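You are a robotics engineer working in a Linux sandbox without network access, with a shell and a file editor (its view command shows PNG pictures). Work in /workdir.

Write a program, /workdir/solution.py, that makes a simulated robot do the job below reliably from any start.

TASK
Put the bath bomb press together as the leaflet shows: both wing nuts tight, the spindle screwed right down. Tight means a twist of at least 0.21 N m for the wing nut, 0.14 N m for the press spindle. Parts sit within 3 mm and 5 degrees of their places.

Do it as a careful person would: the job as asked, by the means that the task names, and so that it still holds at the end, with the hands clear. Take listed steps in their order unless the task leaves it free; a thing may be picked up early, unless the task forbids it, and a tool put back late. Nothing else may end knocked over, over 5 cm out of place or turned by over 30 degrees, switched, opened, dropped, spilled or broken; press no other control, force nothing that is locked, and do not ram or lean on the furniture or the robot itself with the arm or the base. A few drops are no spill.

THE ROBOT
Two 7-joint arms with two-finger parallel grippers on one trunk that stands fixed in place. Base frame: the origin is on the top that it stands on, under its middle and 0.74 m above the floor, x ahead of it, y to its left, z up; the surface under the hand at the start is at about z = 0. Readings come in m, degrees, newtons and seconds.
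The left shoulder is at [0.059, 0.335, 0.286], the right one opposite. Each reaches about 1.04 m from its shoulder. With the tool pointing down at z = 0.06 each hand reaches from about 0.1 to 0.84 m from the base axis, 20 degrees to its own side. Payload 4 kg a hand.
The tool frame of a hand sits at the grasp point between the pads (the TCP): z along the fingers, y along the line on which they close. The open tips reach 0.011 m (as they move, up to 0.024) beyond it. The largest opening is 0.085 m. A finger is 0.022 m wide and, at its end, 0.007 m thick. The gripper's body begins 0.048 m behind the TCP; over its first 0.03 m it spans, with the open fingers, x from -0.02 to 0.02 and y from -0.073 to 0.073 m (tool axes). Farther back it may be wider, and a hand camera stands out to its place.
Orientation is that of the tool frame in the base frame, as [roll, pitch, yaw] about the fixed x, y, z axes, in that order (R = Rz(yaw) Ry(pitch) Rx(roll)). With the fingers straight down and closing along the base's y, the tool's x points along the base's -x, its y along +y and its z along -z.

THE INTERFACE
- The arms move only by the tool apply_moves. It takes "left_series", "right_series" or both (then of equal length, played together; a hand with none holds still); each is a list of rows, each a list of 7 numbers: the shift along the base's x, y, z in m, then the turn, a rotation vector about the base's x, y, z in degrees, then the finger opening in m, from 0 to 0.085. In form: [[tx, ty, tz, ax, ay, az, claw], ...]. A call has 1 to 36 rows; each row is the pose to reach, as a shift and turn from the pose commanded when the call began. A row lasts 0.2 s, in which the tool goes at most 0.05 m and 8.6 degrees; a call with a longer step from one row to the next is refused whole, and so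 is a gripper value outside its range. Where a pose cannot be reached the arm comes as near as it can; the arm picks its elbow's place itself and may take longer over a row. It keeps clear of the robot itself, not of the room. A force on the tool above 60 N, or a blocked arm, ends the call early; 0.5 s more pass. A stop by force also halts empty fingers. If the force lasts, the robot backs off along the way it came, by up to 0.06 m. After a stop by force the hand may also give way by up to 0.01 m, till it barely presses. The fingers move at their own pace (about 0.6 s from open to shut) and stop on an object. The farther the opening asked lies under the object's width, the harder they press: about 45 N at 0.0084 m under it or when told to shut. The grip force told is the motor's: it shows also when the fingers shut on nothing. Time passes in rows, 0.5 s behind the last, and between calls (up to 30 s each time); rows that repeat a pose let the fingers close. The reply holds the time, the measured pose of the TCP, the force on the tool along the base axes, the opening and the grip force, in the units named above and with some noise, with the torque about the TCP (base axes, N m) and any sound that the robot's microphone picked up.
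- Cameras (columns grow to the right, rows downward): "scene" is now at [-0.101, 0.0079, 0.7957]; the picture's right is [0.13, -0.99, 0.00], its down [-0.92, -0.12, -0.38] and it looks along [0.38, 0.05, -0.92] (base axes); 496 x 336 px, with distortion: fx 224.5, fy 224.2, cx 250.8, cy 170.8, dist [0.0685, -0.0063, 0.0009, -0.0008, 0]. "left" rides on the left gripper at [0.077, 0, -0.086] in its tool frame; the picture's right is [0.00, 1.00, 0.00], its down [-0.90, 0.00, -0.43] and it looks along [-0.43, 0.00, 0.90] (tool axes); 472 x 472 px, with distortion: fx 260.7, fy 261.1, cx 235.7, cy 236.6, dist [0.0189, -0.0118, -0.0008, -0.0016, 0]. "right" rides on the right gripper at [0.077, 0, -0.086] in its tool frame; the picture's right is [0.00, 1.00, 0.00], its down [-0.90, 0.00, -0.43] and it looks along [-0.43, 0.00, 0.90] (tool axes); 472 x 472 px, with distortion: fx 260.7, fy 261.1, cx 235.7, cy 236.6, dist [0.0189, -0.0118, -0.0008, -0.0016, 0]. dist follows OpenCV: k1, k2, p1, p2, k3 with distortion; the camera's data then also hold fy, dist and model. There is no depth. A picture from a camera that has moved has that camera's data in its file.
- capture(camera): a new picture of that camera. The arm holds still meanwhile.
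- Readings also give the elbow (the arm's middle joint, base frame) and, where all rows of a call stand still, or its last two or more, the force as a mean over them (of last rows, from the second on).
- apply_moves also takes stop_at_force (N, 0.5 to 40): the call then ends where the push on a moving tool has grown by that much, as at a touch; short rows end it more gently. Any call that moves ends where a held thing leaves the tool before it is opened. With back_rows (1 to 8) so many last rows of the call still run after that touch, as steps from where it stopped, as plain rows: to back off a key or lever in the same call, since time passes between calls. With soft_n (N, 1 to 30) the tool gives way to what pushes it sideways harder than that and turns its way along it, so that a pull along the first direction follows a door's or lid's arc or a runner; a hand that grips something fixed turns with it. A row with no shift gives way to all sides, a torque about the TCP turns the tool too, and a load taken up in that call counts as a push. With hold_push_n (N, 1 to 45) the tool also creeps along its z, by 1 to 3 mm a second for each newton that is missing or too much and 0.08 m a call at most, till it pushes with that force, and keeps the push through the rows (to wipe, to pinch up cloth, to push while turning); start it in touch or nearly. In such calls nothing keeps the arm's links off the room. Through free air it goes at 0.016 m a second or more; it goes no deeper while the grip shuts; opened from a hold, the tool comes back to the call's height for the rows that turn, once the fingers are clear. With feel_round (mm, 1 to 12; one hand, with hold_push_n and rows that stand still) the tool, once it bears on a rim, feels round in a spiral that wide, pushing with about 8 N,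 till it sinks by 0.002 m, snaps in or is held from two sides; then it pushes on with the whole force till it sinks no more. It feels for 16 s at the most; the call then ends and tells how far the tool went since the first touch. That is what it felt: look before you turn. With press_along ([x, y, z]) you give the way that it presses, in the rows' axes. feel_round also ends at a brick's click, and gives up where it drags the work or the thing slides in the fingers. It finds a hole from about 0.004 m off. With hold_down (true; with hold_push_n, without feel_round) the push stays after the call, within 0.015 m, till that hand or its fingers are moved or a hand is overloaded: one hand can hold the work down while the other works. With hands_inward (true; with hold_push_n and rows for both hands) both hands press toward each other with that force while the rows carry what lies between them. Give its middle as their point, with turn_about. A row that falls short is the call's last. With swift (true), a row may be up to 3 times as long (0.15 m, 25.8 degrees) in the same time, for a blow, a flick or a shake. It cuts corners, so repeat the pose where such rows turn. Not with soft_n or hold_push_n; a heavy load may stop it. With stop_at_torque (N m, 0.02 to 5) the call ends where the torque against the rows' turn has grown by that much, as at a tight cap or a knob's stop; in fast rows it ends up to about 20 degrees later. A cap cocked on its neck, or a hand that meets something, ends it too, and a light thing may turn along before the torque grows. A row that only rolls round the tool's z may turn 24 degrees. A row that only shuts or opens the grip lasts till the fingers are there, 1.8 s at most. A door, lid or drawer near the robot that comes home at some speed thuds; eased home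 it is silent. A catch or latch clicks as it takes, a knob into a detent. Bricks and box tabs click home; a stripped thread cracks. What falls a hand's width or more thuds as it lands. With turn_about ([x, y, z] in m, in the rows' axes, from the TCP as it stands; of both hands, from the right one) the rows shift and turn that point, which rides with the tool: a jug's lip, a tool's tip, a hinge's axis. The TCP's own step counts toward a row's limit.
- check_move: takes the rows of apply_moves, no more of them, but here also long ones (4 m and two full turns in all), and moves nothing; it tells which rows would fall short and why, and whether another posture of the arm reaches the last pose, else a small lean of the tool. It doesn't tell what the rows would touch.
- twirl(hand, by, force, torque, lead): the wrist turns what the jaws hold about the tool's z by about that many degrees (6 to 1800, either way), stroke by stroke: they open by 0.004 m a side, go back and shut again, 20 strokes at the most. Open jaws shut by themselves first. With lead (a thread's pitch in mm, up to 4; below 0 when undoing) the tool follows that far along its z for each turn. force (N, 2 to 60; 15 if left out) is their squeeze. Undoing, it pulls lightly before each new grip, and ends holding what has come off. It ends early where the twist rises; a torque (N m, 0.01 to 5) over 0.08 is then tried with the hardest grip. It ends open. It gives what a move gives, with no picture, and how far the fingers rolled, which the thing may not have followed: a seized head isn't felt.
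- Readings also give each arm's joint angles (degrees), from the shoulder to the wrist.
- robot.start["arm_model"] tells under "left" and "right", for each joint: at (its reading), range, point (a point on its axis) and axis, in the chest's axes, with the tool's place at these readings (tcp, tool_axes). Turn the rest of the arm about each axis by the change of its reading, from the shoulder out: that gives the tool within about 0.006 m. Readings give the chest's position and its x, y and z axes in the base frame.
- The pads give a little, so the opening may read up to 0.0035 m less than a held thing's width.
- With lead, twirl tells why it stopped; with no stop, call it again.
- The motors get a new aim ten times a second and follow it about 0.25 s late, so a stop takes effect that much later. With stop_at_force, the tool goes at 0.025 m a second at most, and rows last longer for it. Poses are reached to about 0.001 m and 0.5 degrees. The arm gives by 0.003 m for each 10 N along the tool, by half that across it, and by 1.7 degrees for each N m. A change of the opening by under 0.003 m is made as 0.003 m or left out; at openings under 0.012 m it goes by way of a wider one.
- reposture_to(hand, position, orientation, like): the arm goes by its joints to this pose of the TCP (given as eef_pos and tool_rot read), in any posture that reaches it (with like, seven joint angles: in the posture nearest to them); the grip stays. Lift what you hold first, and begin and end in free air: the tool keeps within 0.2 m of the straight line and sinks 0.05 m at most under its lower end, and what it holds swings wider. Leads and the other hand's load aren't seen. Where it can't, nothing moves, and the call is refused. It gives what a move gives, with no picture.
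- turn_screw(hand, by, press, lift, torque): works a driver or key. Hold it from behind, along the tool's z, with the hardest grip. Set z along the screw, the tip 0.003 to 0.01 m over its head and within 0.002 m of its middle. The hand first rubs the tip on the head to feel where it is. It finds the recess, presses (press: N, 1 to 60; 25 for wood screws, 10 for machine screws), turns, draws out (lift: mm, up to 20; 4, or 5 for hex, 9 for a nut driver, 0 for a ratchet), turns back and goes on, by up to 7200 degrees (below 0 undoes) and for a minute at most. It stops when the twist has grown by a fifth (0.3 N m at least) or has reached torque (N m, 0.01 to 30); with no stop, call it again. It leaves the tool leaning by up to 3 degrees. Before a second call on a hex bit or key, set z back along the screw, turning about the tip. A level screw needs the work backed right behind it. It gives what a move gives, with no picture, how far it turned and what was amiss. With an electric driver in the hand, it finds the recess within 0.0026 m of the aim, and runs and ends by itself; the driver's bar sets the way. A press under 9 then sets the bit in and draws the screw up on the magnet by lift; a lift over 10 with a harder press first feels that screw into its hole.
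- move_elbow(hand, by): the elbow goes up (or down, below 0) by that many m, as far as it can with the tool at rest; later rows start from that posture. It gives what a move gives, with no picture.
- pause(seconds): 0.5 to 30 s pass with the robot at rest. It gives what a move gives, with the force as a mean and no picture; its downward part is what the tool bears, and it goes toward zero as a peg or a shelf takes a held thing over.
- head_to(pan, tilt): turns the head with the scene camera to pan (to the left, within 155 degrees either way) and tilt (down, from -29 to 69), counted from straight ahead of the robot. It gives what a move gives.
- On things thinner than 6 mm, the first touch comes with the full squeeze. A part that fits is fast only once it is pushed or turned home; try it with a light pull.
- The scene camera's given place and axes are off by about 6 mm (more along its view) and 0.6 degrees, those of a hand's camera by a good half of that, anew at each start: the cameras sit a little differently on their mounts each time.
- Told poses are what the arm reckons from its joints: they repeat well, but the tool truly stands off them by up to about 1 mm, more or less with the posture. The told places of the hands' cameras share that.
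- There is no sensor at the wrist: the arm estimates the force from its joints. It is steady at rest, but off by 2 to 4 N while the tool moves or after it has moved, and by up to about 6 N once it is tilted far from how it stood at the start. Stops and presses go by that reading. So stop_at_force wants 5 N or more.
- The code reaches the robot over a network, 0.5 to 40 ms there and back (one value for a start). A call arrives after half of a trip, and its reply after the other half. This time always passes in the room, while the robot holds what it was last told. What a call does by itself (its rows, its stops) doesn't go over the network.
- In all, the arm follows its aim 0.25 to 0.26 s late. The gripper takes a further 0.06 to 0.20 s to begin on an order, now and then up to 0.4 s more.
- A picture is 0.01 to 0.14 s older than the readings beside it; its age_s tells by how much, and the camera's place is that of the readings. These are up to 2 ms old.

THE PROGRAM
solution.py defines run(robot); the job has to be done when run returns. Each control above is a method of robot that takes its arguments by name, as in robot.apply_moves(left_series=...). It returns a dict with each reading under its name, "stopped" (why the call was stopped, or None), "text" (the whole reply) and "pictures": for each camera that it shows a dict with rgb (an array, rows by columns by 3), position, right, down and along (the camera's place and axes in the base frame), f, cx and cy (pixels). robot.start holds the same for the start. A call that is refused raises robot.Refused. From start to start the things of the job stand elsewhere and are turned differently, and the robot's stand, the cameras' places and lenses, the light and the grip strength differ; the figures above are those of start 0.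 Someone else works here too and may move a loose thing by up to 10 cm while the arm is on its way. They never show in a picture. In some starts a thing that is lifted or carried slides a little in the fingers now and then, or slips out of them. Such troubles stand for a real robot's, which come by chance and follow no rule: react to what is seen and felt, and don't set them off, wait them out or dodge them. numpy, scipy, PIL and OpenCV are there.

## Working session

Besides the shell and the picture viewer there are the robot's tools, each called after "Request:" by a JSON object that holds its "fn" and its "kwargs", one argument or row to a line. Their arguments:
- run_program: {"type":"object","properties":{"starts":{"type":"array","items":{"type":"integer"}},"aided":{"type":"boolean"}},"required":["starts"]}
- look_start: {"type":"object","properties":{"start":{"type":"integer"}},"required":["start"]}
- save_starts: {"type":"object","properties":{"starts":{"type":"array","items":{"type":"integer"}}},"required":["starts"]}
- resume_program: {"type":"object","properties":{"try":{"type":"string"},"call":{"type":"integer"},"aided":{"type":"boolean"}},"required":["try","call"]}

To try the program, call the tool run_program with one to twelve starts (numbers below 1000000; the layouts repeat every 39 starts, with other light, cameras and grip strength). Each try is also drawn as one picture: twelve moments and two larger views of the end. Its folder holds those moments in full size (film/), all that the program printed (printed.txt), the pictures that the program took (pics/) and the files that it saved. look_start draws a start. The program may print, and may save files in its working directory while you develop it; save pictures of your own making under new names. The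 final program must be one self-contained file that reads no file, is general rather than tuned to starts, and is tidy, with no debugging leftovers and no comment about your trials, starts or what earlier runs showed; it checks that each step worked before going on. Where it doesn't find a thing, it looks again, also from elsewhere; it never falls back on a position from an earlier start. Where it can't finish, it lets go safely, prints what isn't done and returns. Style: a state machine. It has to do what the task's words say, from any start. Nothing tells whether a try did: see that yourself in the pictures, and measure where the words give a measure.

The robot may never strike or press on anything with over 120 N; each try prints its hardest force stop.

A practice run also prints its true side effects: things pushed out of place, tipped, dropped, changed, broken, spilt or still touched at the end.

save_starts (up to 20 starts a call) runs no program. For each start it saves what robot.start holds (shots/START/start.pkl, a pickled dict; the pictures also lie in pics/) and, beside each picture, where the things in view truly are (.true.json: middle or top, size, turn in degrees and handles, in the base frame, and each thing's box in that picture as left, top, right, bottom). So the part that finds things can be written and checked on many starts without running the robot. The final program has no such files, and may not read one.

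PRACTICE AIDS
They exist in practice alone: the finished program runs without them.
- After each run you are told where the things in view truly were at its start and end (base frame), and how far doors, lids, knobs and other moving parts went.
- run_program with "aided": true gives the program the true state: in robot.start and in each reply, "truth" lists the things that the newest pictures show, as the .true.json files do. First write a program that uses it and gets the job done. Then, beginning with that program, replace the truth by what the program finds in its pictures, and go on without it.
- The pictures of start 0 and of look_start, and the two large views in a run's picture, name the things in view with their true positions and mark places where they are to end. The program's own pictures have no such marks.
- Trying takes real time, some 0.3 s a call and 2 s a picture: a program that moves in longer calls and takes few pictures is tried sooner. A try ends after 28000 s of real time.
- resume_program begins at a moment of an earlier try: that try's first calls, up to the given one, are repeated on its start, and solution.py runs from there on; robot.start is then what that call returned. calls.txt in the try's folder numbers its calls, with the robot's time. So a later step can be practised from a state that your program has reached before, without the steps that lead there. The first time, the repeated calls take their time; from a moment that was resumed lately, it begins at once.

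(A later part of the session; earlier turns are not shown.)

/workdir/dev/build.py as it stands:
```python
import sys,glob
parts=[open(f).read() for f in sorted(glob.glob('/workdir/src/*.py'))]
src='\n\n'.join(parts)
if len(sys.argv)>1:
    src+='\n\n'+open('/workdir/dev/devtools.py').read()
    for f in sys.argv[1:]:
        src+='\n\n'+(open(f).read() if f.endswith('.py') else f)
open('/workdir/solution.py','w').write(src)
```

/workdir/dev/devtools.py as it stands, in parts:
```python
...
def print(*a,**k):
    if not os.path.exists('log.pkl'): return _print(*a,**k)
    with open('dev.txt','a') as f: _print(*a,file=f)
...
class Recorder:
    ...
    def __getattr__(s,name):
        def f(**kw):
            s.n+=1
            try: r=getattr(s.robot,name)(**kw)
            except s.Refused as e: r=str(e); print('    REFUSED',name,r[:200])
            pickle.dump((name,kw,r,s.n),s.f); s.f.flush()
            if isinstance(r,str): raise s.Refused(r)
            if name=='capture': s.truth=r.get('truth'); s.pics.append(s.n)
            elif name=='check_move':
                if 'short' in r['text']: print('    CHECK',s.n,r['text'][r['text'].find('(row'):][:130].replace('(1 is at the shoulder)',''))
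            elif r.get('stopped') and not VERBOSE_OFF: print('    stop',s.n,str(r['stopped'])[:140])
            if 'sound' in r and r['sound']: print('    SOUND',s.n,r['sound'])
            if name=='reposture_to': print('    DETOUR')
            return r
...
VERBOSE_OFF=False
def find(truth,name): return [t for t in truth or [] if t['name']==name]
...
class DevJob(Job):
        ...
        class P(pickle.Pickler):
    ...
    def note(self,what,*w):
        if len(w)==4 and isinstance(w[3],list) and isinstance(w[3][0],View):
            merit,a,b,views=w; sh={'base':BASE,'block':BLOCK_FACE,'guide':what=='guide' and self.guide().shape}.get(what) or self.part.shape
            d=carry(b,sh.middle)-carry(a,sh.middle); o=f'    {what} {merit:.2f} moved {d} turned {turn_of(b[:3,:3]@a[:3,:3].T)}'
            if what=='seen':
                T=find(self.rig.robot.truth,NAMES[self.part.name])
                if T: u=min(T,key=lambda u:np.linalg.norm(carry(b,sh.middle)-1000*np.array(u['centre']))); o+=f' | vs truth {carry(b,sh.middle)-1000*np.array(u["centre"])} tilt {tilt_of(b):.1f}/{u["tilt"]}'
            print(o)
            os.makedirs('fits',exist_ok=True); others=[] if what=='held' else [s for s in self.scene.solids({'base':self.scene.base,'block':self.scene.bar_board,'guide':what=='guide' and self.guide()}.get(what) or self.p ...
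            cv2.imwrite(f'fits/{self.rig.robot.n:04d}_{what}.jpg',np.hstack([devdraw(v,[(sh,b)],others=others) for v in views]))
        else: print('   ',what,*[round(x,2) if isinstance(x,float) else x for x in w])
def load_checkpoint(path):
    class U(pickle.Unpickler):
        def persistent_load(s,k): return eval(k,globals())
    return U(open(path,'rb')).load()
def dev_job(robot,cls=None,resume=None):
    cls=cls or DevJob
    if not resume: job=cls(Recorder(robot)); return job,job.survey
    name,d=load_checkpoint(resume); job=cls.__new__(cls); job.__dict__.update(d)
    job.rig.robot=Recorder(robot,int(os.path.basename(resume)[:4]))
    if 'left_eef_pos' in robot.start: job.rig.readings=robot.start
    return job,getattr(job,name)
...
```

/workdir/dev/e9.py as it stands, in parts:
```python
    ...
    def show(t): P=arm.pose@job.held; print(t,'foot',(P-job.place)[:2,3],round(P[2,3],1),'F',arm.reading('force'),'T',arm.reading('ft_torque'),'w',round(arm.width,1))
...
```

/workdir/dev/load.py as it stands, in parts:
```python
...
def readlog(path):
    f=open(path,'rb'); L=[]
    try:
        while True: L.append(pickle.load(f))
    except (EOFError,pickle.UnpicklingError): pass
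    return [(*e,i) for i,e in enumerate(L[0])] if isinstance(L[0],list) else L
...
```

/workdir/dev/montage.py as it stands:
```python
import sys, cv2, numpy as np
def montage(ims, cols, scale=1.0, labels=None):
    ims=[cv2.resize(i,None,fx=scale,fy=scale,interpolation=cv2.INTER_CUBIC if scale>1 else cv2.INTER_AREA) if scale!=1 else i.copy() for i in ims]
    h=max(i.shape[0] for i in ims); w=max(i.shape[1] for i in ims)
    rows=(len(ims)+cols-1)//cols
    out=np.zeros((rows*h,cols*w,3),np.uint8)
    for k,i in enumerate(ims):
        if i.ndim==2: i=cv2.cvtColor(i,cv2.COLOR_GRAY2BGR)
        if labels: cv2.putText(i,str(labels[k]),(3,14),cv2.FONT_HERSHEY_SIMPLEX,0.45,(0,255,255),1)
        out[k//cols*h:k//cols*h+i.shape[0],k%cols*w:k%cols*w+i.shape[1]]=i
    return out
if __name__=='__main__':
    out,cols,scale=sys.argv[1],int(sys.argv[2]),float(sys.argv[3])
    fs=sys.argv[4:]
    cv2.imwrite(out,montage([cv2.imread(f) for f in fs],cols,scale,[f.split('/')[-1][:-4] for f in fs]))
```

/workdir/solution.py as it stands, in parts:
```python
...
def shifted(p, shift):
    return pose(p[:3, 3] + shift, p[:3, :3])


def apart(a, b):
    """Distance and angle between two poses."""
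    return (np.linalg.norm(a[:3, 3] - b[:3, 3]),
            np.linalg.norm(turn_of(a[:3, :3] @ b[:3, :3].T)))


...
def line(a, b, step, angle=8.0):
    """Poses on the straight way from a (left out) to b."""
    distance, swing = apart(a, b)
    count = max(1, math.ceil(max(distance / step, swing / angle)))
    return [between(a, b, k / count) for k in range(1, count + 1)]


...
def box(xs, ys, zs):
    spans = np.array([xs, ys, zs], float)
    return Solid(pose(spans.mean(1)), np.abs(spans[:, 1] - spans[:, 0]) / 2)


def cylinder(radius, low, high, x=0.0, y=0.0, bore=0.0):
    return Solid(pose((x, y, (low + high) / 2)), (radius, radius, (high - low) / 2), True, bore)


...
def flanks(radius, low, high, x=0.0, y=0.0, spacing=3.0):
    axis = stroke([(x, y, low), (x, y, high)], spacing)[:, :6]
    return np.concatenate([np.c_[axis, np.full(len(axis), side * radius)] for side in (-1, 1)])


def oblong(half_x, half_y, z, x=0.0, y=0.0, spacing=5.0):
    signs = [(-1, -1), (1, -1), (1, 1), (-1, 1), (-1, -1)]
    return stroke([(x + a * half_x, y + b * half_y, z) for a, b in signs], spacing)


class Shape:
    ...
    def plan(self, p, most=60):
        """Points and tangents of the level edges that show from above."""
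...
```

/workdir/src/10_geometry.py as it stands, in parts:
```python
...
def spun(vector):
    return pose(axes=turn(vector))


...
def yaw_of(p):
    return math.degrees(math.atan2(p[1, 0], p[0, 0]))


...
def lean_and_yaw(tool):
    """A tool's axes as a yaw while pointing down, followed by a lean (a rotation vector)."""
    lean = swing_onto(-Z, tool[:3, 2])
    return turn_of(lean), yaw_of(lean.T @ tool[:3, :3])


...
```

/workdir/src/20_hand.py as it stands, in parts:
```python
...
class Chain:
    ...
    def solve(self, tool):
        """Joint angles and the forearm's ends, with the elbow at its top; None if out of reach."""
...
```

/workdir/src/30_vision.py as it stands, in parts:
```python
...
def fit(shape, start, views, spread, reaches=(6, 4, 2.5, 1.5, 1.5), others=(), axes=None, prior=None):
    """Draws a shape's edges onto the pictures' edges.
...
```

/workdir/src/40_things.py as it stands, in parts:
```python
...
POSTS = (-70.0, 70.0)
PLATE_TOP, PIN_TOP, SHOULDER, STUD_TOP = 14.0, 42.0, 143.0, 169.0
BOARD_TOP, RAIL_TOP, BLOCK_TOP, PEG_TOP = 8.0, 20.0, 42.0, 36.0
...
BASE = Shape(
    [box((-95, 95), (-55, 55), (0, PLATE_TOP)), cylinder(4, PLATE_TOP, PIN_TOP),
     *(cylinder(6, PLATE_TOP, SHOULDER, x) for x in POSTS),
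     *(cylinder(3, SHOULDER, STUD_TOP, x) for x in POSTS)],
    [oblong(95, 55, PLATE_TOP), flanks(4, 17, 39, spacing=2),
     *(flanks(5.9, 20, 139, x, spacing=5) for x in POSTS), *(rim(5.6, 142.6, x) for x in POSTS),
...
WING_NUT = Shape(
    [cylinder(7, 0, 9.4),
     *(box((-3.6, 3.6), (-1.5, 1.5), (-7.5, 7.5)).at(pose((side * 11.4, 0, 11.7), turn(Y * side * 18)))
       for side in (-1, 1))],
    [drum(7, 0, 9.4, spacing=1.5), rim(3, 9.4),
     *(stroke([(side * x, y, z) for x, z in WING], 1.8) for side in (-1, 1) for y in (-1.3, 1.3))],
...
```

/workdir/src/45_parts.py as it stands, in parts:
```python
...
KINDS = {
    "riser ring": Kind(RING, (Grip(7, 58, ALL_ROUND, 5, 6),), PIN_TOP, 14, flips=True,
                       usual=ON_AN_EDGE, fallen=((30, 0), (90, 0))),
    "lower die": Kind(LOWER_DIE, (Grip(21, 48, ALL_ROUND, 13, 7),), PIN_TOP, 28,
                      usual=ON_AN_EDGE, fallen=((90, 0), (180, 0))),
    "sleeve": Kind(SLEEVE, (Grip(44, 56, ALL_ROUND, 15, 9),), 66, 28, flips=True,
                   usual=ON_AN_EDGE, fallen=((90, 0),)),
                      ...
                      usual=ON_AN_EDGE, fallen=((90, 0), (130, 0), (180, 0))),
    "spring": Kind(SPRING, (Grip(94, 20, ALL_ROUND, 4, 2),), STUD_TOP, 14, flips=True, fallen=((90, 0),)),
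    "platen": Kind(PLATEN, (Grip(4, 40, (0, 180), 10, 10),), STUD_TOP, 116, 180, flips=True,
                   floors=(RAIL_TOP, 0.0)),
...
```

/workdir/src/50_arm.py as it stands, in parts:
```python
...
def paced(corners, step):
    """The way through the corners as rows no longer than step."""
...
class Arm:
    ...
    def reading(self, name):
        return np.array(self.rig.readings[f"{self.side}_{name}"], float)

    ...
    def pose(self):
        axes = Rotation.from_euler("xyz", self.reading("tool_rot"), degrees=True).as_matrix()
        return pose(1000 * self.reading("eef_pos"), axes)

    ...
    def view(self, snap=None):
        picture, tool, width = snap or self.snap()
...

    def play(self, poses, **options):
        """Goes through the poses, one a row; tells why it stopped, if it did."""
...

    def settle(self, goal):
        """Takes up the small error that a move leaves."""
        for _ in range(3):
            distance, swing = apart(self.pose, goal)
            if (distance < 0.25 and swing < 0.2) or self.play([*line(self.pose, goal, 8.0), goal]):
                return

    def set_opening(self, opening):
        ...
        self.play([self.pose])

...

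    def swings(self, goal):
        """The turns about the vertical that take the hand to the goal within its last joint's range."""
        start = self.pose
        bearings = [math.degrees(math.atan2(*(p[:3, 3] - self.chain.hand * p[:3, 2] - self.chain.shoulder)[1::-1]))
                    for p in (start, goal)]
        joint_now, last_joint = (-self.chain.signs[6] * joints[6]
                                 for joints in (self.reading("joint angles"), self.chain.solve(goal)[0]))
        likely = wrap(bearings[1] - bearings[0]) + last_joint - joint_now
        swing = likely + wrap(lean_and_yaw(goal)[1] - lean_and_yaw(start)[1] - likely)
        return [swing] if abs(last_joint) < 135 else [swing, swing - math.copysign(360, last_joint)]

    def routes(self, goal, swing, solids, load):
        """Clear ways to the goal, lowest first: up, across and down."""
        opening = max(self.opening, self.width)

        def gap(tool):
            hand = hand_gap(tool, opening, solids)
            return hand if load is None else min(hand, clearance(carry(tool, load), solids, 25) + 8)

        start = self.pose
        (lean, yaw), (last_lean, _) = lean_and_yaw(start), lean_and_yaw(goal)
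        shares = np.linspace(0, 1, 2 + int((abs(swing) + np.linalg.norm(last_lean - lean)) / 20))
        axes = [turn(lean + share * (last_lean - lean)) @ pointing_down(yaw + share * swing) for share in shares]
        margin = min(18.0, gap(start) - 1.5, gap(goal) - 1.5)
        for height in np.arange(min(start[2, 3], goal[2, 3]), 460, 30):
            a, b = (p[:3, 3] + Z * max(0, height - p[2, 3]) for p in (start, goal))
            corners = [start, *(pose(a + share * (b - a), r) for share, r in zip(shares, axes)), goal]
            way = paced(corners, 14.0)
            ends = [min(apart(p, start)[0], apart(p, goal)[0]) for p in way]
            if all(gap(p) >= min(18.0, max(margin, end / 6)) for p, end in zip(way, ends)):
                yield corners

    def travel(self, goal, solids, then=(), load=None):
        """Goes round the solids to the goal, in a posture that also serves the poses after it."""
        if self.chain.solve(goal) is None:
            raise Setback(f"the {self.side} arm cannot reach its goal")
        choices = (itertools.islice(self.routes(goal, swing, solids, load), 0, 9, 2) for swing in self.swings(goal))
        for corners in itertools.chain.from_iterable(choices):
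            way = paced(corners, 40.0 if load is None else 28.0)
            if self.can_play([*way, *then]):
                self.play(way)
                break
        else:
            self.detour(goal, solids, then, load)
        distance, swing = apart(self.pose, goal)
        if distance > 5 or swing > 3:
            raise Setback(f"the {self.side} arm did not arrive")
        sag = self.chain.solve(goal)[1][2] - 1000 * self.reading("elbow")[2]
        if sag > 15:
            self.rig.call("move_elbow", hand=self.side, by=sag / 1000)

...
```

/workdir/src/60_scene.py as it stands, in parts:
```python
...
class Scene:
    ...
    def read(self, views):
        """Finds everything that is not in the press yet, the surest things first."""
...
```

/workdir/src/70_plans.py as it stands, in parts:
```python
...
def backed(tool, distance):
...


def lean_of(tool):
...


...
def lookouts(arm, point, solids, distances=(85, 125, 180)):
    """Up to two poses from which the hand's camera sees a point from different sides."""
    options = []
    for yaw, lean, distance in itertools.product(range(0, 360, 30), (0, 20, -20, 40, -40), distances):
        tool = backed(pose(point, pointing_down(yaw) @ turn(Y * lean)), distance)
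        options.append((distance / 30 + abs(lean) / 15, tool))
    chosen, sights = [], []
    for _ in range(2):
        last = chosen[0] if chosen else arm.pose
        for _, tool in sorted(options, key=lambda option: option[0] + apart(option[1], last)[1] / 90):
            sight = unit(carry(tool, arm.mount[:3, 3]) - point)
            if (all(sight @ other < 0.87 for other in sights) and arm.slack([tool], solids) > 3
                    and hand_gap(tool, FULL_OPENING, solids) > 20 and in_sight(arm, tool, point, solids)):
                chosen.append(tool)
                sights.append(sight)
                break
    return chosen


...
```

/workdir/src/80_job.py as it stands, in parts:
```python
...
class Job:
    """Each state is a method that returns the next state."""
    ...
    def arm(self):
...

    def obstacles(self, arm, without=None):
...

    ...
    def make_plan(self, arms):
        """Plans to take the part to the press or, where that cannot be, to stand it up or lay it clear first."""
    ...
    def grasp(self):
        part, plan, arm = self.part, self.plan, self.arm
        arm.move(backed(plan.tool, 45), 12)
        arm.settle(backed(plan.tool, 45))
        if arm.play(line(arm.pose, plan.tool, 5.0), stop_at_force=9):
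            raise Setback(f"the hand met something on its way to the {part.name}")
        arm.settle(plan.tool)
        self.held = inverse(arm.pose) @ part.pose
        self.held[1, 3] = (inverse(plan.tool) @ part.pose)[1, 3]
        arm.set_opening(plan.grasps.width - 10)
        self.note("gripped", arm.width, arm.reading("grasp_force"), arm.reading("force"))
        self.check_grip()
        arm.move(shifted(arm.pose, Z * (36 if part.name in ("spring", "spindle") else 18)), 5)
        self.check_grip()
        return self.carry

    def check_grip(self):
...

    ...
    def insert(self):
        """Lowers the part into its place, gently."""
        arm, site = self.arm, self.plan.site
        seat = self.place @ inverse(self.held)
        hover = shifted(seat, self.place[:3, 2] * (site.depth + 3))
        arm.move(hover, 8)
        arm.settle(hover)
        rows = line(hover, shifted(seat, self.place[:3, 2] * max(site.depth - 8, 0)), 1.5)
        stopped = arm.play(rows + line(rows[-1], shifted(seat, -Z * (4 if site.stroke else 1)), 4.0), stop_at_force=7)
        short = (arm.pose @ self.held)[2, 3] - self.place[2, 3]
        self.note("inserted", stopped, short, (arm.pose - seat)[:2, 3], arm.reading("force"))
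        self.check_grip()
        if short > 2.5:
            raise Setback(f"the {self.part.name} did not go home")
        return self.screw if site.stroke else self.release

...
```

View /tmp/m.png

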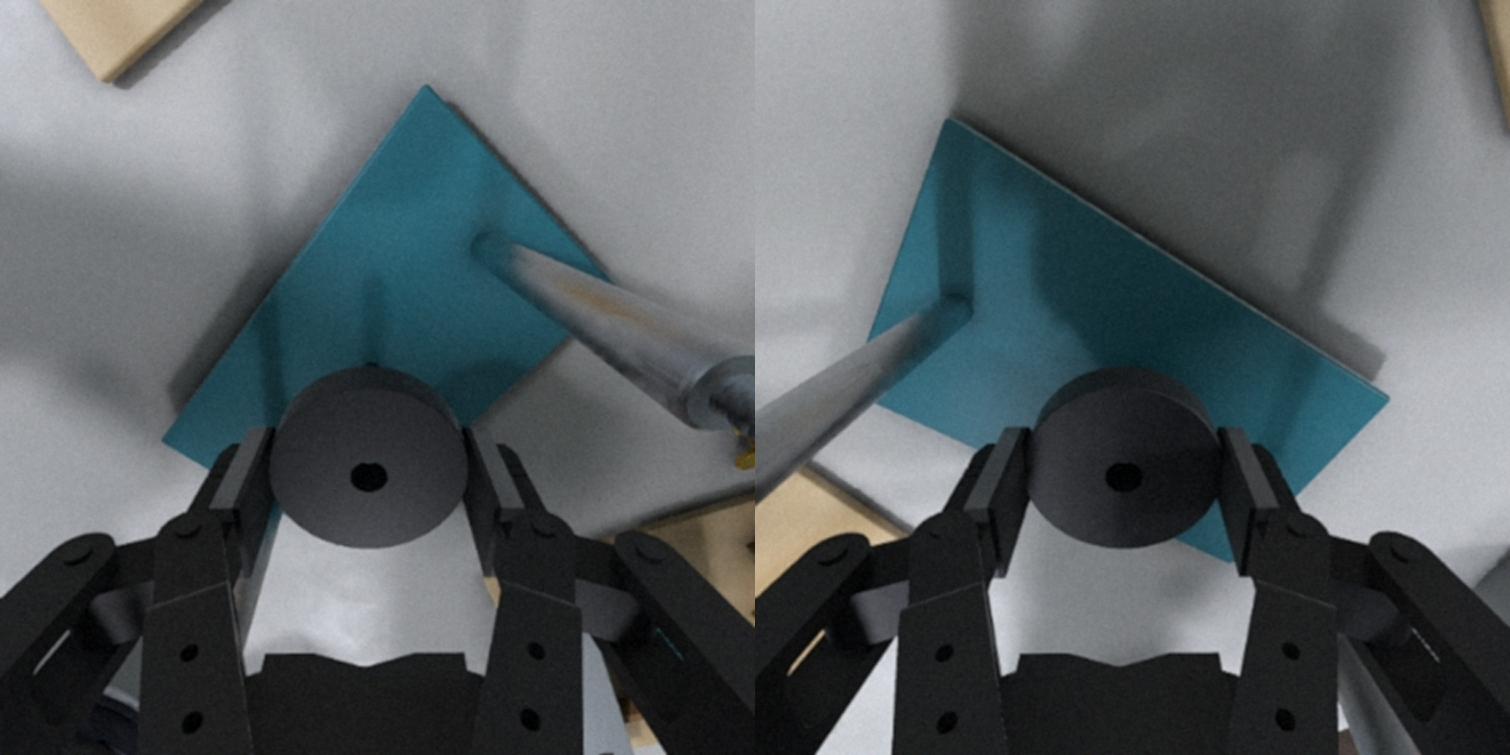

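```bash
cd /workdir; python3 - <<'E'
exec(open('/workdir/dev/load.py').read())
n,d=load_checkpoint('/workdir/runs/011_start16/cp/0073_1_locate.pkl'); job=Job.__new__(Job); job.__dict__.update(d)
for n,k,r,i in readlog('/workdir/runs/011_start16/log.pkl')[-5:]: print(i,n,{a:np.array(b[-1]) for a,b in k.items() if 'series' in a}, r.get('right_eef_pos'),r.get('right_joint angles'),r['text'][-330:] if n=='check_move' else '')
p=job.make_plan(job.rig.arms); print(p.arm.side,p.cost,lean_of(p.tool))
for a in job.rig.arms: q=job.make_plan([a]); print(a.side,q and (q.cost,q.site.in_press,lean_of(q.tool)))
for t in lookouts(p.arm,job.part.middle,job.obstacles(p.arm,job.part)): print(t[:3,3],lean_and_yaw(t),p.arm.chain.solve(t)[0])
E
```

```text
73 capture {} None None 
74 check_move {'right_series': array([ -0.06,   0.37,  -0.01,  -0.73,  -0.88, -10.8 ,   0.07])} None None every row is in reach
75 apply_moves {'right_series': array([ -0.06,   0.37,  -0.01,  -0.73,  -0.88, -10.8 ,   0.07])} [0.2074, 0.35, 0.1087] [76.2, 66.2, -6.5, 31.2, 6.1, 82.9, -109.5] 
76 capture {} None None 
77 check_move {'right_series': array([ -0.  ,  -0.  ,   0.  ,   0.11,   0.03, -90.1 ,   0.07])} None None right hand would fall short: row 13 (row 13: joint 7 at its end (1 is at the shoulder); short by 0.0 m and 3.0 degrees; another posture of the arm reaches the last pose)
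right 5.8038631767602 0.4025913403023651
left (np.float64(13.15853209866), False, 22.57321045859166)
right (np.float64(5.8038631767602), True, 0.4025913403023651)
[207.3  349.83 108.71] (array([0., 0., 0.]), -30.00000000000003) [  77.77   65.8    -0.     31.52    0.01   82.69 -107.77]
[207.3  349.83 108.71] (array([0., 0., 0.]), -120.00000000000004) [ 77.77  65.8   -0.    31.52  -0.    82.69 162.23]
```

```bash
cd /workdir; python3 - <<'E'
p='src/50_arm.py'; s=open(p).read()
a=s.index("        for height in np.arange(min(start[2, 3], goal[2, 3]), 460, 30):"); b=s.index("    def travel(")
s=s[:a]+'''        heights = np.arange(min(start[2, 3], goal[2, 3]), 460, 30)
        for by_the_middle, height in itertools.product((False, True), heights):
            a, b = (p[:3, 3] + Z * max(0, height - p[2, 3]) for p in (start, goal))
            across = [pose(a + share * (b - a), r) for share, r in zip(shares, axes)]
            if by_the_middle:
                middle = (340, np.clip(a[1] + b[1], -400, 400) / 3, height)
                across = [across[0], *(pose(middle, r) for r in axes), across[-1]]
            corners = [start, *across, goal]
            way = paced(corners, 14.0)
            ends = [min(apart(p, start)[0], apart(p, goal)[0]) for p in way]
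            if (all(gap(p) >= min(18.0, max(margin, end / 6)) for p, end in zip(way, ends))
                    and all(map(self.chain.solve, way))):
                yield corners

'''+s[b:]
s=s.replace('"""Clear ways to the goal, lowest first: up, across and down."""','"""Clear ways to the goal, lowest first: up, across (at need turning over the table\'s middle) and down."""')
s=s.replace('''    def swings(self, goal):''','''    def effort(self, a, b):
        """The most that a joint has to turn between two poses."""
        solved = [self.chain.solve(p) for p in (a, b)]
        return np.abs(solved[0][0] - solved[1][0]).max() if all(solved) else 360.0

    def swings(self, goal):''')
s=s.replace('''        for _ in range(3):
            distance, swing = apart(self.pose, goal)
            if (distance < 0.25 and swing < 0.2) or self.play([*line(self.pose, goal, 8.0), goal]):
                return''','''        for _ in range(4):
            error = (self.pose - goal)[:3, 3]
            if np.linalg.norm(error * weights) < 0.4 and apart(self.pose, goal)[1] < 0.5:
                return
            self.play(line(self.pose, goal, 8.0))''').replace('''    def settle(self, goal):
        """Takes up the small error that a move leaves."""''','''    def settle(self, goal, weights=(1, 1, 0.3)):
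        """Takes up the error that a move leaves; the joints move in small jerks, so it may take a few goes."""''')
open(p,'w').write(s)
p='src/70_plans.py'; s=open(p).read()
s=s.replace("option[0] + apart(option[1], last)[1] / 90","option[0] + arm.effort(last, option[1]) / 90")
open(p,'w').write(s)
p='src/40_things.py'; s=open(p).read()
s=s.replace("PLATE_TOP, PIN_TOP, SHOULDER, STUD_TOP = 14.0, 42.0, 143.0, 169.0","PLATE_TOP, PIN_TOP, SHOULDER, STUD_TOP = 16.0, 43.0, 143.0, 169.0")
s=s.replace("[box((-95, 95), (-55, 55), (0, PLATE_TOP)), cylinder(4,","[box((-95, 95), (-55, 55), (0, PLATE_TOP - 1)), cylinder(4,")
s=s.replace("[oblong(95, 55, PLATE_TOP), flanks(4, 17, 39, spacing=2),","[oblong(95, 55, PLATE_TOP - 1), flanks(4, 19, 39, spacing=2),")
open(p,'w').write(s)
p='src/45_parts.py'; s=open(p).read()
s=s.replace("PIN_TOP, 14, flips","PIN_TOP, 16, flips").replace("PIN_TOP, 28,","PIN_TOP, 30,").replace("66, 28, flips","68, 30, flips").replace("90, 66,","92, 68,").replace("STUD_TOP, 14, flips","STUD_TOP, 16, flips").replace("STUD_TOP, 116,","STUD_TOP, 118,")
open(p,'w').write(s)
p='src/80_job.py'; s=open(p).read()
a=s.index("        rows = line(hover, shifted(seat, self.place"); b=s.index("        self.check_grip()\n        if short")
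s=s[:a]+'''        up = self.place[:3, 2]
        for attempt in range(3):
            turning = shifted(seat, up * max(site.depth - 6, 0))
            rows = line(arm.pose, turning, 1.5) if attempt == 0 else [arm.pose]
            stopped = arm.play(rows + line(rows[-1], shifted(seat, -up * (4 if site.stroke else 2)), 4.0), stop_at_force=11)
            short = (arm.pose @ self.held)[2, 3] - self.place[2, 3]
            self.note("inserted", bool(stopped), short, (arm.pose - seat)[:2, 3], arm.reading("force"))
            if short < 2.5 or attempt == 2:
                break
            stopped = arm.play([arm.pose] * 2, hold_push_n=10, feel_round=3, press_along=(-up).tolist())
            seat[:2, 3] = arm.pose[:2, 3]
            self.note("felt", stopped, (arm.pose @ self.held - self.place)[:3, 3])
'''+s[b:]
s=s.replace("        arm.settle(plan.tool)\n","        arm.settle(plan.tool, (0.5, 0.5, 0.7))\n").replace("        arm.settle(backed(plan.tool, 45))\n","")
open(p,'w').write(s)
p='dev/devtools.py'; s=open(p).read()
s=s.replace("elif r.get('stopped') and not VERBOSE_OFF:","elif r.get('stopped') and 'as much as was asked' not in r['stopped']:")
open(p,'w').write(s)
E
python3 dev/build.py pass; python3 -c "exec(open('solution.py').read())"
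```

```text
(no output)
```

Request:
{"fn": "run_program", "kwargs": {
  "starts": [16,0,1,5],
  "aided": true
}}

```text
start 16: the program ran to its end; ended at 406 s after 320 calls; force stops 0; side effects: press nut0 is still touched; picture: runs/015_start16/film.png
truly, at the start (base frame, m): press base middle [0.271, -0.017, 0.085], turned -39.0 degrees; riser ring middle [0.209, 0.16, 0.015], turned -88.0 degrees; lower die middle [0.207, 0.35, 0.027], turned 173.0 degrees; mould sleeve middle [0.341, 0.174, 0.039], turned 40.0 degrees; upper die middle [0.206, 0.24, 0.032], turned -88.0 degrees; press platen middle [0.192, -0.313, 0.024], turned -87.0 degrees; cross bar middle [0.257, -0.31, 0.029], turned -87.0 degrees; return spring middle [0.299, 0.243, 0.059], turned -88.0 degrees; return spring middle [0.296, 0.318, 0.059], turned -88.0 degrees; press spindle middle [0.345, -0.35, 0.021], turned 69.0 degrees; wing nut middle [0.31, -0.221, 0.017], turned -87.0 degrees; wing nut middle [0.314, -0.286, 0.017], turned -87.0 degrees; leaflet middle [0.532, -0.063, 0.133], turned -91.0 degrees; bar and nut board middle [0.252, -0.31, 0.021], turned -87.0 degrees
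truly, at the end (base frame, m): press base middle [0.271, -0.017, 0.085], turned -39.0 degrees; riser ring middle [0.27, -0.017, 0.023], turned -87.0 degrees; mould sleeve middle [0.27, -0.016, 0.061], turned 45.0 degrees; upper die middle [0.27, -0.015, 0.092], turned -94.0 degrees; press platen middle [0.271, -0.017, 0.122], turned -39.0 degrees; cross bar middle [0.271, -0.016, 0.151], turned -39.0 degrees; return spring middle [0.215, 0.027, 0.067], turned -84.0 degrees; return spring middle [0.325, -0.06, 0.067], turned -94.0 degrees; press spindle middle [0.345, -0.35, 0.021], turned 69.0 degrees; wing nut middle [0.325, -0.061, 0.178], turned 2.0 degrees; wing nut middle [0.314, -0.286, 0.017], turned -87.0 degrees; leaflet middle [0.532, -0.063, 0.133], turned -91.0 degrees; bar and nut board middle [0.252, -0.31, 0.021], turned -87.0 degrees; die and spring board middle [0.254, 0.241, 0.018], turned -88.0 degrees

start 0: the program ran to its end; ended at 321 s after 245 calls; force stops 0; side effects: none; picture: runs/015_start0/film.png
truly, at the start (base frame, m): press base middle [0.265, 0.102, 0.085], turned 19.0 degrees; riser ring middle [0.291, 0.339, 0.015], turned 59.0 degrees; lower die middle [0.25, 0.457, 0.027], turned 96.0 degrees; mould sleeve middle [0.372, 0.287, 0.039], turned -89.0 degrees; upper die middle [0.432, 0.435, 0.028], turned 100.0 degrees; press platen middle [0.266, -0.181, 0.024], turned -97.0 degrees; cross bar middle [0.33, -0.188, 0.029], turned -97.0 degrees; return spring middle [0.37, 0.367, 0.059], turned -89.0 degrees; return spring middle [0.368, 0.442, 0.059], turned -89.0 degrees; press spindle middle [0.436, -0.291, 0.021], turned 153.0 degrees; wing nut middle [0.412, -0.035, 0.007], turned -96.0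 degrees; wing nut middle [0.408, -0.109, 0.015], turned -112.0 degrees; leaflet middle [0.588, 0.098, 0.133], turned -99.0 degrees; bar and nut board middle [0.325, -0.188, 0.021], turned -97.0 degrees; die and spring board middle [0.325, 0.366, 0.018], turned -89.0 degrees
truly, at the end (base frame, m): press base middle [0.265, 0.102, 0.085], turned 19.0 degrees; riser ring middle [0.265, 0.102, 0.023], turned 34.0 degrees; mould sleeve middle [0.266, 0.101, 0.061], turned -164.0 degrees; upper die middle [0.266, 0.101, 0.092], turned -159.0 degrees; press platen middle [0.266, -0.181, 0.024], turned -97.0 degrees; cross bar middle [0.33, -0.188, 0.029], turned -97.0 degrees; return spring middle [0.198, 0.079, 0.067], turned -87.0 degrees; return spring middle [0.331, 0.125, 0.067], turned 5.0 degrees; press spindle middle [0.436, -0.291, 0.021], turned 153.0 degrees; wing nut middle [0.412, -0.035, 0.007], turned -96.0 degrees; wing nut middle [0.408, -0.109, 0.015], turned -112.0 degrees; leaflet middle [0.588, 0.098, 0.133], turned -99.0 degrees; die and spring board middle [0.325, 0.366, 0.018], turned -89.0 degrees; bar and nut board middle [0.325, -0.188, 0.021], turned -97.0 degrees

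start 1: the program ran to its end; ended at 508 s after 334 calls; force stops 0; side effects: none; picture: runs/015_start1/film.png
truly, at the start (base frame, m): press base middle [0.186, 0.032, 0.085], turned 11.0 degrees; riser ring middle [0.169, 0.203, 0.015], turned -92.0 degrees; lower die middle [0.175, 0.363, 0.027], turned -92.0 degrees; mould sleeve middle [0.305, 0.214, 0.039], turned -38.0 degrees; upper die middle [0.186, 0.292, 0.032], turned 142.0 degrees; press platen middle [0.208, -0.275, 0.024], turned -65.0 degrees; cross bar middle [0.266, -0.247, 0.029], turned -65.0 degrees; return spring middle [0.265, 0.279, 0.059], turned -92.0 degrees; return spring middle [0.268, 0.354, 0.059], turned -92.0 degrees; press spindle middle [0.34, -0.257, 0.046], turned -146.0 degrees; wing nut middle [0.335, -0.084, 0.007], turned -164.0 degrees; wing nut middle [0.34, -0.174, 0.007], turned 153.0 degrees; leaflet middle [0.519, 0.018, 0.133], turned -87.0 degrees; bar and nut board middle [0.262, -0.249, 0.021], turned -65.0 degrees; die and spring board middle [0.22, 0.281, 0.018], turned -92.0 degrees
truly, at the end (base frame, m): press base middle [0.186, 0.032, 0.085], turned 11.0 degrees; riser ring middle [0.187, 0.031, 0.023], turned -112.0 degrees; mould sleeve middle [0.187, 0.033, 0.061], turned -65.0 degrees; upper die middle [0.186, 0.034, 0.092], turned 143.0 degrees; press platen middle [0.185, 0.032, 0.122], turned 11.0 degrees; cross bar middle [0.185, 0.032, 0.151], turned -168.0 degrees; return spring middle [0.117, 0.018, 0.067], turned -143.0 degrees; press spindle middle [0.34, -0.256, 0.046], turned -146.0 degrees; wing nut middle [0.335, -0.084, 0.007], turned -164.0 degrees; wing nut middle [0.35, -0.188, 0.007], turned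 -64.0 degrees; bar and nut board middle [0.262, -0.249, 0.021], turned -65.0 degrees; leaflet middle [0.519, 0.018, 0.133], turned -87.0 degrees; die and spring board middle [0.22, 0.281, 0.018], turned -92.0 degrees

start 5: the program ran to its end; ended at 280 s after 215 calls; force stops 0; side effects: none; picture: runs/015_start5/film.png
truly, at the start (base frame, m): press base middle [0.253, 0.17, 0.085], turned 25.0 degrees; riser ring middle [0.16, 0.409, 0.015], turned -2.0 degrees; lower die middle [0.276, 0.542, 0.024], turned 102.0 degrees; mould sleeve middle [0.351, 0.337, 0.036], turned 60.0 degrees; upper die middle [0.238, 0.421, 0.032], turned 166.0 degrees; press platen middle [0.127, -0.118, 0.024], turned -83.0 degrees; cross bar middle [0.191, -0.11, 0.029], turned -83.0 degrees; return spring middle [0.294, 0.407, 0.059], turned -92.0 degrees; return spring middle [0.296, 0.482, 0.059], turned -92.0 degrees; press spindle middle [0.275, -0.196, 0.021], turned 120.0 degrees; wing nut middle [0.251, 0.017, 0.015], turned -11.0 degrees; wing nut middle [0.246, -0.083, 0.017], turned -83.0 degrees; leaflet middle [0.525, 0.067, 0.133], turned -92.0 degrees; bar and nut board middle [0.186, -0.111, 0.021], turned -83.0 degrees; die and spring board middle [0.249, 0.409, 0.018], turned -92.0 degrees
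truly, at the end (base frame, m): press base middle [0.253, 0.17, 0.085], turned 25.0 degrees; riser ring middle [0.254, 0.17, 0.023], turned 8.0 degrees; mould sleeve middle [0.254, 0.17, 0.061], turned 8.0 degrees; upper die middle [0.254, 0.17, 0.092], turned 173.0 degrees; press platen middle [0.127, -0.118, 0.024], turned -83.0 degrees; cross bar middle [0.191, -0.11, 0.029], turned -83.0 degrees; return spring middle [0.272, 0.355, 0.059], turned -148.0 degrees; return spring middle [0.296, 0.482, 0.059], turned -92.0 degrees; press spindle middle [0.275, -0.196, 0.021], turned 120.0 degrees; wing nut middle [0.251, 0.017, 0.015], turned -11.0 degrees; die and spring board middle [0.249, 0.409, 0.018], turned -92.0 degrees; leaflet middle [0.525, 0.067, 0.133], turned -92.0 degrees
```

```bash
cd /workdir; cat > dev/show.py <<'E'
import sys,re,glob
# show.py RUN [from_step] : compact dev log
run=sys.argv[1]; lo=int(sys.argv[2]) if len(sys.argv)>2 else 0; hi=int(sys.argv[3]) if len(sys.argv)>3 else 99
for d in sorted(glob.glob(f'/workdir/runs/{run}*')):
    if '_start' in run and not d.endswith(run): continue
    print('==',d.split('/')[-1]); step=0; o=''
    for l in open(d+'/dev.txt'):
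        m=re.match(r'\[(\d+) t=(\d+) cpu=(\d+)\] (\d+) (\w+) ?(.*)',l)
        if m:
            step=int(m[4])
            if lo<=step<=hi and m[5]!='choose':
                o+=(f'\n{step} {m[6]} [{m[1]} t{m[2]}]' if m[5] in('locate','survey') else f' |{m[5][:4]}{m[1]}')
        elif lo<=step<=hi and not l.startswith("    [('"):
            l=re.sub(r'\s+',' ',l.strip()).replace('[ ','[').replace(' ]',']'); l=re.sub(r'(-?\d+\.\d)\d+',r'\1',l) if not l.startswith(('seen','held','base','guide')) else l[:10]+re.sub(r'(-?\d+\.\d)\d+',r'\1',l[10:])
            if '-v' not in sys.argv: l=re.sub(r' turned \[.*?\]','',l) if not l.startswith('held') else l; l=re.sub(r'moved \[.*?\] \| ','',l)
            o+=' '+l.replace('moved ','').replace('vs truth ','e').replace('tilt ','t')[:150]
    print(o)
E
python3 dev/show.py 015_start16; python3 dev/show.py 015_start0 3; python3 dev/show.py 015_start5 3; python3 dev/show.py 015_start1 6
```

```text
== 015_start16

0  [0 t0]
0 riser ring [34 t41] seen 0.59 e[0.0 -0.2 -0.6] t0.2/0 plan right cost 4.2 w 58 lean 0 yaw 81 press True |appr41 seen 0.60 e[0.2 0.2 -0.4] t0.2/0 |gras44 gripped 56.8 20.4 [1.2 -0.7 0.6] |carr49 held 0.77 [0.3 0.0 -1.1] turned [0.1 1.0 -0.] base 0.72 [-1.5 0.4 -0.7] |inse55 inserted False 0.7 [0.1 0.0] [1.1 0.1 7.8] |rele57 |veri59 base 0.68 [0.2 0.2 0.2] seen 0.53 e[-0.1 0.9 0.9] t1.1/0
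1 lower die [65 t101] seen 0.51 e[0.0 -0.2 -1.3] t1.1/0 plan right cost 5.8 w 48 lean 1 yaw -40 press True |appr71 seen 0.65 e[-0.1 0.0 -2.1] t1.2/0 |gras74 gripped 48.0 20.1 [0.3 0. 2.8] |carr78 held 0.57 [1.9 -0.0 -1.9] turned [-0.3 -0.9 -0.] base 0.59 [0.4 -0.5 -0.4] |inse84 inserted True 2.3 [0.1 0.2] [1.8 0.3 2.1] |rele88 |veri90 base 0.61 [-0.1 0.0 -0.0] seen 0.66 e[-0.1 0.2 -0.3] t1.1/0
2 sleeve [96 t136] seen 0.55 e[0.1 0.4 -0.6] t0.5/0 plan left cost 2.2 w 56 lean 1 yaw -83 press True |appr105 seen 0.66 e[-0.0 -0.3 -0.2] t0.6/0 |gras108 gripped 56.0 18.7 [-0.2 -2.2 -0.6] |carr112 held 0.77 [-0.4 -0.0 -1.0] turned [-0.1 -0.2 -0.] base 0.57 [0.6 -0.0 -0.7] guide 0.65 [-0.1 -0.0 -0.1] |inse118 inserted True 2.3 [0.1 -0.2] [0.6 -0.7 1.2] |rele122 |veri124 base 0.62 [0.1 0.0 0.4] seen 0.40 e[0.3 -0.3 -0.1] t0.4/0
3 upper die [130 t174] seen 0.51 e[-0.4 -0.3 -0.3] t0.8/0 plan right cost 4.5 w 18 lean 1 yaw -173 press True |appr139 seen 0.49 e[-0.2 -0.4 -0.4] t0.7/0 |gras142 gripped 18.0 20.5 [1.3 0.7 1.7] |carr146 held 0.54 [-0.7 -0.5 0.1] turned [-0.4 2.4 0.0] base 0.68 [-0.8 0.6 0.5] guide 0.76 [-0.0 0.0 0.2] |inse152 inserted False 0.2 [1. 0.1] [2.8 -1.3 7.5] |rele155 |veri157 base 0.61 [-0.2 -0.5 -0.4] seen 0.58 e[-0.7 -0.2 -0.3] t0.7/0
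4 spring [163 t217] seen 0.47 e[1.7 -0.9 -3.8] t1.5/0 plan left cost 7.6 w 20 lean 1 yaw -91 press True |appr171 seen 0.55 e[1.8 -1.3 -3.8] t1.5/0 |gras174 gripped 19.6 17.6 [1.5 0. -0.4] |carr178 held 0.45 [0.3 0.1 -0.2] turned [0.1 -0.8 0.] base 0.72 [0.5 -0.2 -0.0] |inse184 inserted True 114.1 [-0.5 -1.0] [2.5 -1.9 -0.2] felt None [-0.7 -2.0 34.4] inserted False -1.6 [-0.1 -0.1] [-1.2 -4.1 0.3] |rele188 |veri190 base 0.67 [-0.0 -0.5 0.4] seen 0.00 e[1. 0.9 -0.5] t0.5/0
5 spring [196 t270] seen 0.45 e[1.1 -0.7 -2.3] t0.7/0 plan left cost 6.9 w 20 lean 1 yaw -162 press True |appr202 seen 0.47 e[0.2 -0.3 -2.5] t0.7/0 |gras205 gripped 18.8 19.1 [1.6 -2. -0.5] |carr210 held 0.65 [-0.2 0.2 0.0] turned [0.2 -0.7 0.] base 0.64 [-0.1 0.2 -0.8] |inse216 inserted False -0.5 [-0.2 -0.0] [0.7 1.5 5.6] |rele223 |veri225 base 0.66 [-0.3 0.0 0.3] seen 0.00 e[2.4 0.0 -1.1] t0.5/0
6 platen [232 t311] seen 0.73 e[0.5 -0.7 -0.3] t1.1/0 plan left cost 5.9 w 40 lean 1 yaw -87 press True |appr238 seen 0.78 e[0.2 -0.9 -0.2] t1.0/0 |gras241 gripped 40.0 18.5 [0. -2.4 0.3] |carr245 held 0.62 [-0.4 -0.0 1.1] turned [-0.0 -0.5 -0.1] base 0.79 [1.3 0.8 0.7] |inse251 inserted False -0.3 [-0.0 -0.3] [0.5 0.2 4.3] |rele253 |veri255 base 0.74 [-0.1 -0.4 0.0] seen 0.66 e[0.1 0.5 -1.0] t0.3/0
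7 cross bar [261 t346] seen 0.83 e[0.2 0.2 -1.1] t0.6/0 plan left cost 3.7 w 30 lean 1 yaw -87 press True |appr267 seen 0.85 e[0.2 0.0 -0.5] t0.5/0 |gras270 gripped 30.0 19.5 [2.3 -0.2 0.2] |carr276 held 0.87 [-0.4 -0.1 -0.5] turned [-0.2 -0.2 0.1] base 0.80 [0.3 0.0 -0.1] |inse282 inserted False 0.1 [0.2 -0.1] [0.3 -1.9 3.2] |rele286 |veri288 base 0.80 [-0.0 0.0 -0.0] seen 0.65 e[0.6 -0.4 -0.5] t0.3/0
8 wing nut [294 t380] seen 0.53 e[0.0 -0.0 -0.7] t3.4/0 plan left cost 5.2 w 14 lean 3 yaw -88 press True |appr300 seen 0.57 e[0.1 -0.6 -0.7] t3.4/0 |gras303 gripped 14.0 20.4 [1.5 -0.6 0.3] |carr308 held 0.39 [-0.7 -0.1 0.1] turned [-0.1 -0.4 -0.5] base 0.81 [-0.3 0.4 -0.0] |inse314 inserted False -1.4 [-0.4 -0.4] [0. -0.3 1.5] |scre320
== 015_start0

3 upper die [162 t225] seen 0.61 e[0.5 0.0 -0.4] t11.8/12 plan left cost 3.9 w 18 lean 8 yaw -41 press True |appr168 seen 0.68 e[0.7 0.1 -0.4] t11.8/12 |gras171 gripped 17.5 42.6 [-0.3 -2.1 1.3] |carr175 held 0.72 [0.2 -0. -0.4] turned [-0.1 -0.1 -0.0] base 0.72 [-0.0 0.0 0.2] guide 0.80 [0.2 -0.0 -0.1] |inse181 inserted False 1.4 [0.2 -0.1] [-0.7 1.1 8.1] |rele185 |veri187 base 0.75 [0.0 -0.0 -0.8] seen 0.67 e[0.2 -0.2 -0.8] t0.6/0
4 spring [193 t257] seen 0.47 e[-0.4 0.6 -2.7] t1.7/0 plan left cost 6.3 w 20 lean 2 yaw -84 press True |appr199 seen 0.57 e[-0.5 0.3 -2.8] t1.7/0 |gras202 gripped 19.7 41.4 [-1.7 -0.5 0.3] |carr206 held 0.57 [-0.0 -0. 0.1] turned [0.0 -1.1 0.] base 0.75 [0.2 -0.5 0.2] |inse212 inserted True 124.5 [0.7 -0.2] [-1.1 -2. 1.6] felt None [-0.4 -0.1 45.2] inserted False -1.5 [0.2 0.] [-1.4 -1.5 2.8] |rele220 |veri222 base 0.75 [-0.2 -0.5 0.9] seen 0.00 e[-0.0 -0.8 -0.7] t1.1/0
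5 spring [228 t301] seen 0.55 e[0.9 -1.3 -4.7] t1.1/0 plan left cost 5.3 w 20 lean 1 yaw -93 press True |appr234 seen 0.50 e[1.1 -1.2 -4.7] t1.1/0 |gras237 gripped 19.7 36.5 [0. 0.4 0.8] |carr243 stop 245 stopped in row 14 (left hand): the held thing left the tool; the commanded pose is now the measured one SETBACK the spring is not in the fingers Not done: the spring is not in the fingers
== 015_start5

3 upper die [169 t234] seen 0.52 e[0.5 0.3 -0.9] t1.0/0 plan left cost 10.9 w 18 lean 14 yaw -5 press True |appr175 seen 0.44 e[-0.3 -0.0 -1.1] t1.2/0 |gras178 gripped 17.8 26.3 [0.4 0.7 1.6] |carr184 held 0.64 [-0.5 -0.1 1.4] turned [-0.0 2.0 0.0] base 0.76 [0.5 0.0 0.] guide 0.71 [-0.2 -0.0 -0.7] |inse190 inserted False 0.0 [-0.4 -0.5] [-2.3 -0.2 6.1] |rele192 |veri194 base 0.72 [-0.1 0.0 0.0] seen 0.64 e[0.3 -0.2 0.0] t0.5/0
4 spring [200 t264] seen 0.48 e[1.0 -0.3 -3.4] t1.6/0 plan left cost 9.4 w 20 lean 6 yaw 151 press True |appr206 seen 0.44 e[0.7 -0.5 -3.5] t1.6/0 |gras209 gripped 19.6 27.3 [-1.1 -0.6 0.] |carr213 stop 215 stopped in row 8 (left hand): the held thing left the tool; the commanded pose is now the measured one SETBACK the left arm did not arrive Not done: the left arm did not arrive
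== 015_start1

6 platen [249 t393] seen 0.55 e[-0.6 -0.2 -0.0] t0.3/0 plan left cost 4.8 w 40 lean 0 yaw -64 press True |appr258 seen 0.76 e[-0.5 -0.8 -0.0] t0.3/0 |gras261 gripped 39.9 24.1 [0. 1.9 -1.3] |carr266 held 0.52 [-0.2 0.1 0.3] turned [0.0 0.1 0.0] base 0.61 [-0.1 0.0 0.8] |inse273 inserted False 0.7 [-0.0 -0.3] [-0.1 -0.8 5.4] |rele275 |veri277 base 0.60 [0.3 -0.3 -0.2] seen 0.48 e[0.5 0.7 0.2] t0.9/0
7 cross bar [283 t450] seen 0.77 e[0.4 -0.3 0.0] t0.7/0 plan left cost 13.0 w 30 lean 15 yaw -65 press True |appr290 seen 0.81 e[0.6 -0.6 0.2] t0.7/0 |gras293 gripped 30.1 25.3 [1.9 1.1 -2.] |carr297 held 0.62 [0.7 -0.1 -1.2] turned [-0.1 -1.8 -0.1] base 0.67 [-0.8 -0.5 0.] |inse303 inserted False 1.2 [-0.0 -0.4] [-0.6 1.9 6.4] |rele307 |veri309 base 0.61 [-0.1 -0.2 -0.6] seen 0.55 e[-0.1 -0.6 -0.3] t0.3/0
8 wing nut [315 t482] seen 0.48 e[0.6 -0.6 -1.0] t91.1/90 plan right cost 10.3 w 8 lean 0 yaw -90 press False |appr324 seen 0.38 e[0.7 -0.6 -1.0] t91.1/90 |gras327 gripped 0.0 21.9 [0.4 0.3 -0.8] SETBACK the wing nut is not in the fingers Not done: the wing nut is not in the fingers
```

```bash
cd /workdir; ls runs/015_start16/cp | tail -2; cat > dev/e10.py <<'E'
def run(robot):
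    import glob
    job,state=dev_job(robot,resume=glob.glob('/workdir/runs/015_start16/cp/*_8_screw.pkl')[0])
    r=job.rig.robot; arm=job.arm; rd=lambda:job.rig.readings
    def show(t): P=arm.pose@job.held; print(t,r.n,'t',rd()['time_s'],'foot',(P-job.place)[:2,3],round(P[2,3],1),'yaw',round(lean_and_yaw(arm.pose)[1]),'F',arm.reading('force'),'T',arm.reading('ft_torque'),'w',round(arm.width,1),'q7',arm.reading('joint angles')[6])
    def look():
        v=arm.view(); f=fit(WING_NUT,arm.pose@job.held,[v],(.7,.7,3,1,1,5),(4,3,2,1.5)); T=[t for t in find(r.truth,'wing nut') if t['centre'][2]>.1]
        print('   nut',round(f.support,2),f.pose[:3,3],round(yaw_of(f.pose)),[(t['centre'],t['yaw'],t['tilt'],t['foot_top_z']) for t in T])
    def spin(by,dz,**o):
        A=arm.pose; n=math.ceil(abs(by)/23); c=job.place[:3,3]
        return arm.play([shifted(A@spun(Z*by*k/n),Z*dz*k/n) for k in range(1,n+1)],**o)
    show('start'); look()
    for k in range(8):
        spin(180,-0.6); show('turned')
        arm.set_opening(44); look(); spin(-180,0); arm.set_opening(4); show('regrip')
E
python3 dev/build.py dev/e10.py
```

```text
0314_8_insert.pkl
0320_8_screw.pkl
```

Request:
{"fn": "resume_program", "kwargs": {
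  "try": "runs/015_start16",
  "call": 320,
  "aided": true
}}

```text
start 16: the program ran to its end; ended at 472 s after 41 calls; force stops 0; side effects: press nut0 is still touched; picture: runs/016_start16/film.png
truly, at the start (base frame, m): press base middle [0.271, -0.017, 0.085], turned -39.0 degrees; riser ring middle [0.209, 0.16, 0.015], turned -88.0 degrees; lower die middle [0.207, 0.35, 0.027], turned 173.0 degrees; mould sleeve middle [0.341, 0.174, 0.039], turned 40.0 degrees; upper die middle [0.206, 0.24, 0.032], turned -88.0 degrees; press platen middle [0.192, -0.313, 0.024], turned -87.0 degrees; cross bar middle [0.257, -0.31, 0.029], turned -87.0 degrees; return spring middle [0.299, 0.243, 0.059], turned -88.0 degrees; return spring middle [0.296, 0.318, 0.059], turned -88.0 degrees; press spindle middle [0.345, -0.35, 0.021], turned 69.0 degrees; wing nut middle [0.31, -0.221, 0.017], turned -87.0 degrees; wing nut middle [0.314, -0.286, 0.017], turned -87.0 degrees; leaflet middle [0.532, -0.063, 0.133], turned -91.0 degrees; bar and nut board middle [0.252, -0.31, 0.021], turned -87.0 degrees
truly, at the end (base frame, m): press base middle [0.271, -0.017, 0.085], turned -39.0 degrees; riser ring middle [0.27, -0.017, 0.023], turned -87.0 degrees; mould sleeve middle [0.27, -0.016, 0.061], turned 44.0 degrees; upper die middle [0.27, -0.015, 0.092], turned -94.0 degrees; press platen middle [0.271, -0.017, 0.122], turned -39.0 degrees; cross bar middle [0.271, -0.017, 0.151], turned -39.0 degrees; return spring middle [0.216, 0.027, 0.067], turned -84.0 degrees; return spring middle [0.325, -0.06, 0.067], turned -94.0 degrees; press spindle middle [0.345, -0.35, 0.021], turned 69.0 degrees; wing nut middle [0.325, -0.06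, 0.168], turned 22.0 degrees; wing nut middle [0.314, -0.286, 0.017], turned -87.0 degrees; leaflet middle [0.532, -0.063, 0.133], turned -91.0 degrees; bar and nut board middle [0.252, -0.31, 0.021], turned -87.0 degrees; die and spring board middle [0.254, 0.241, 0.018], turned -88.0 degrees
```

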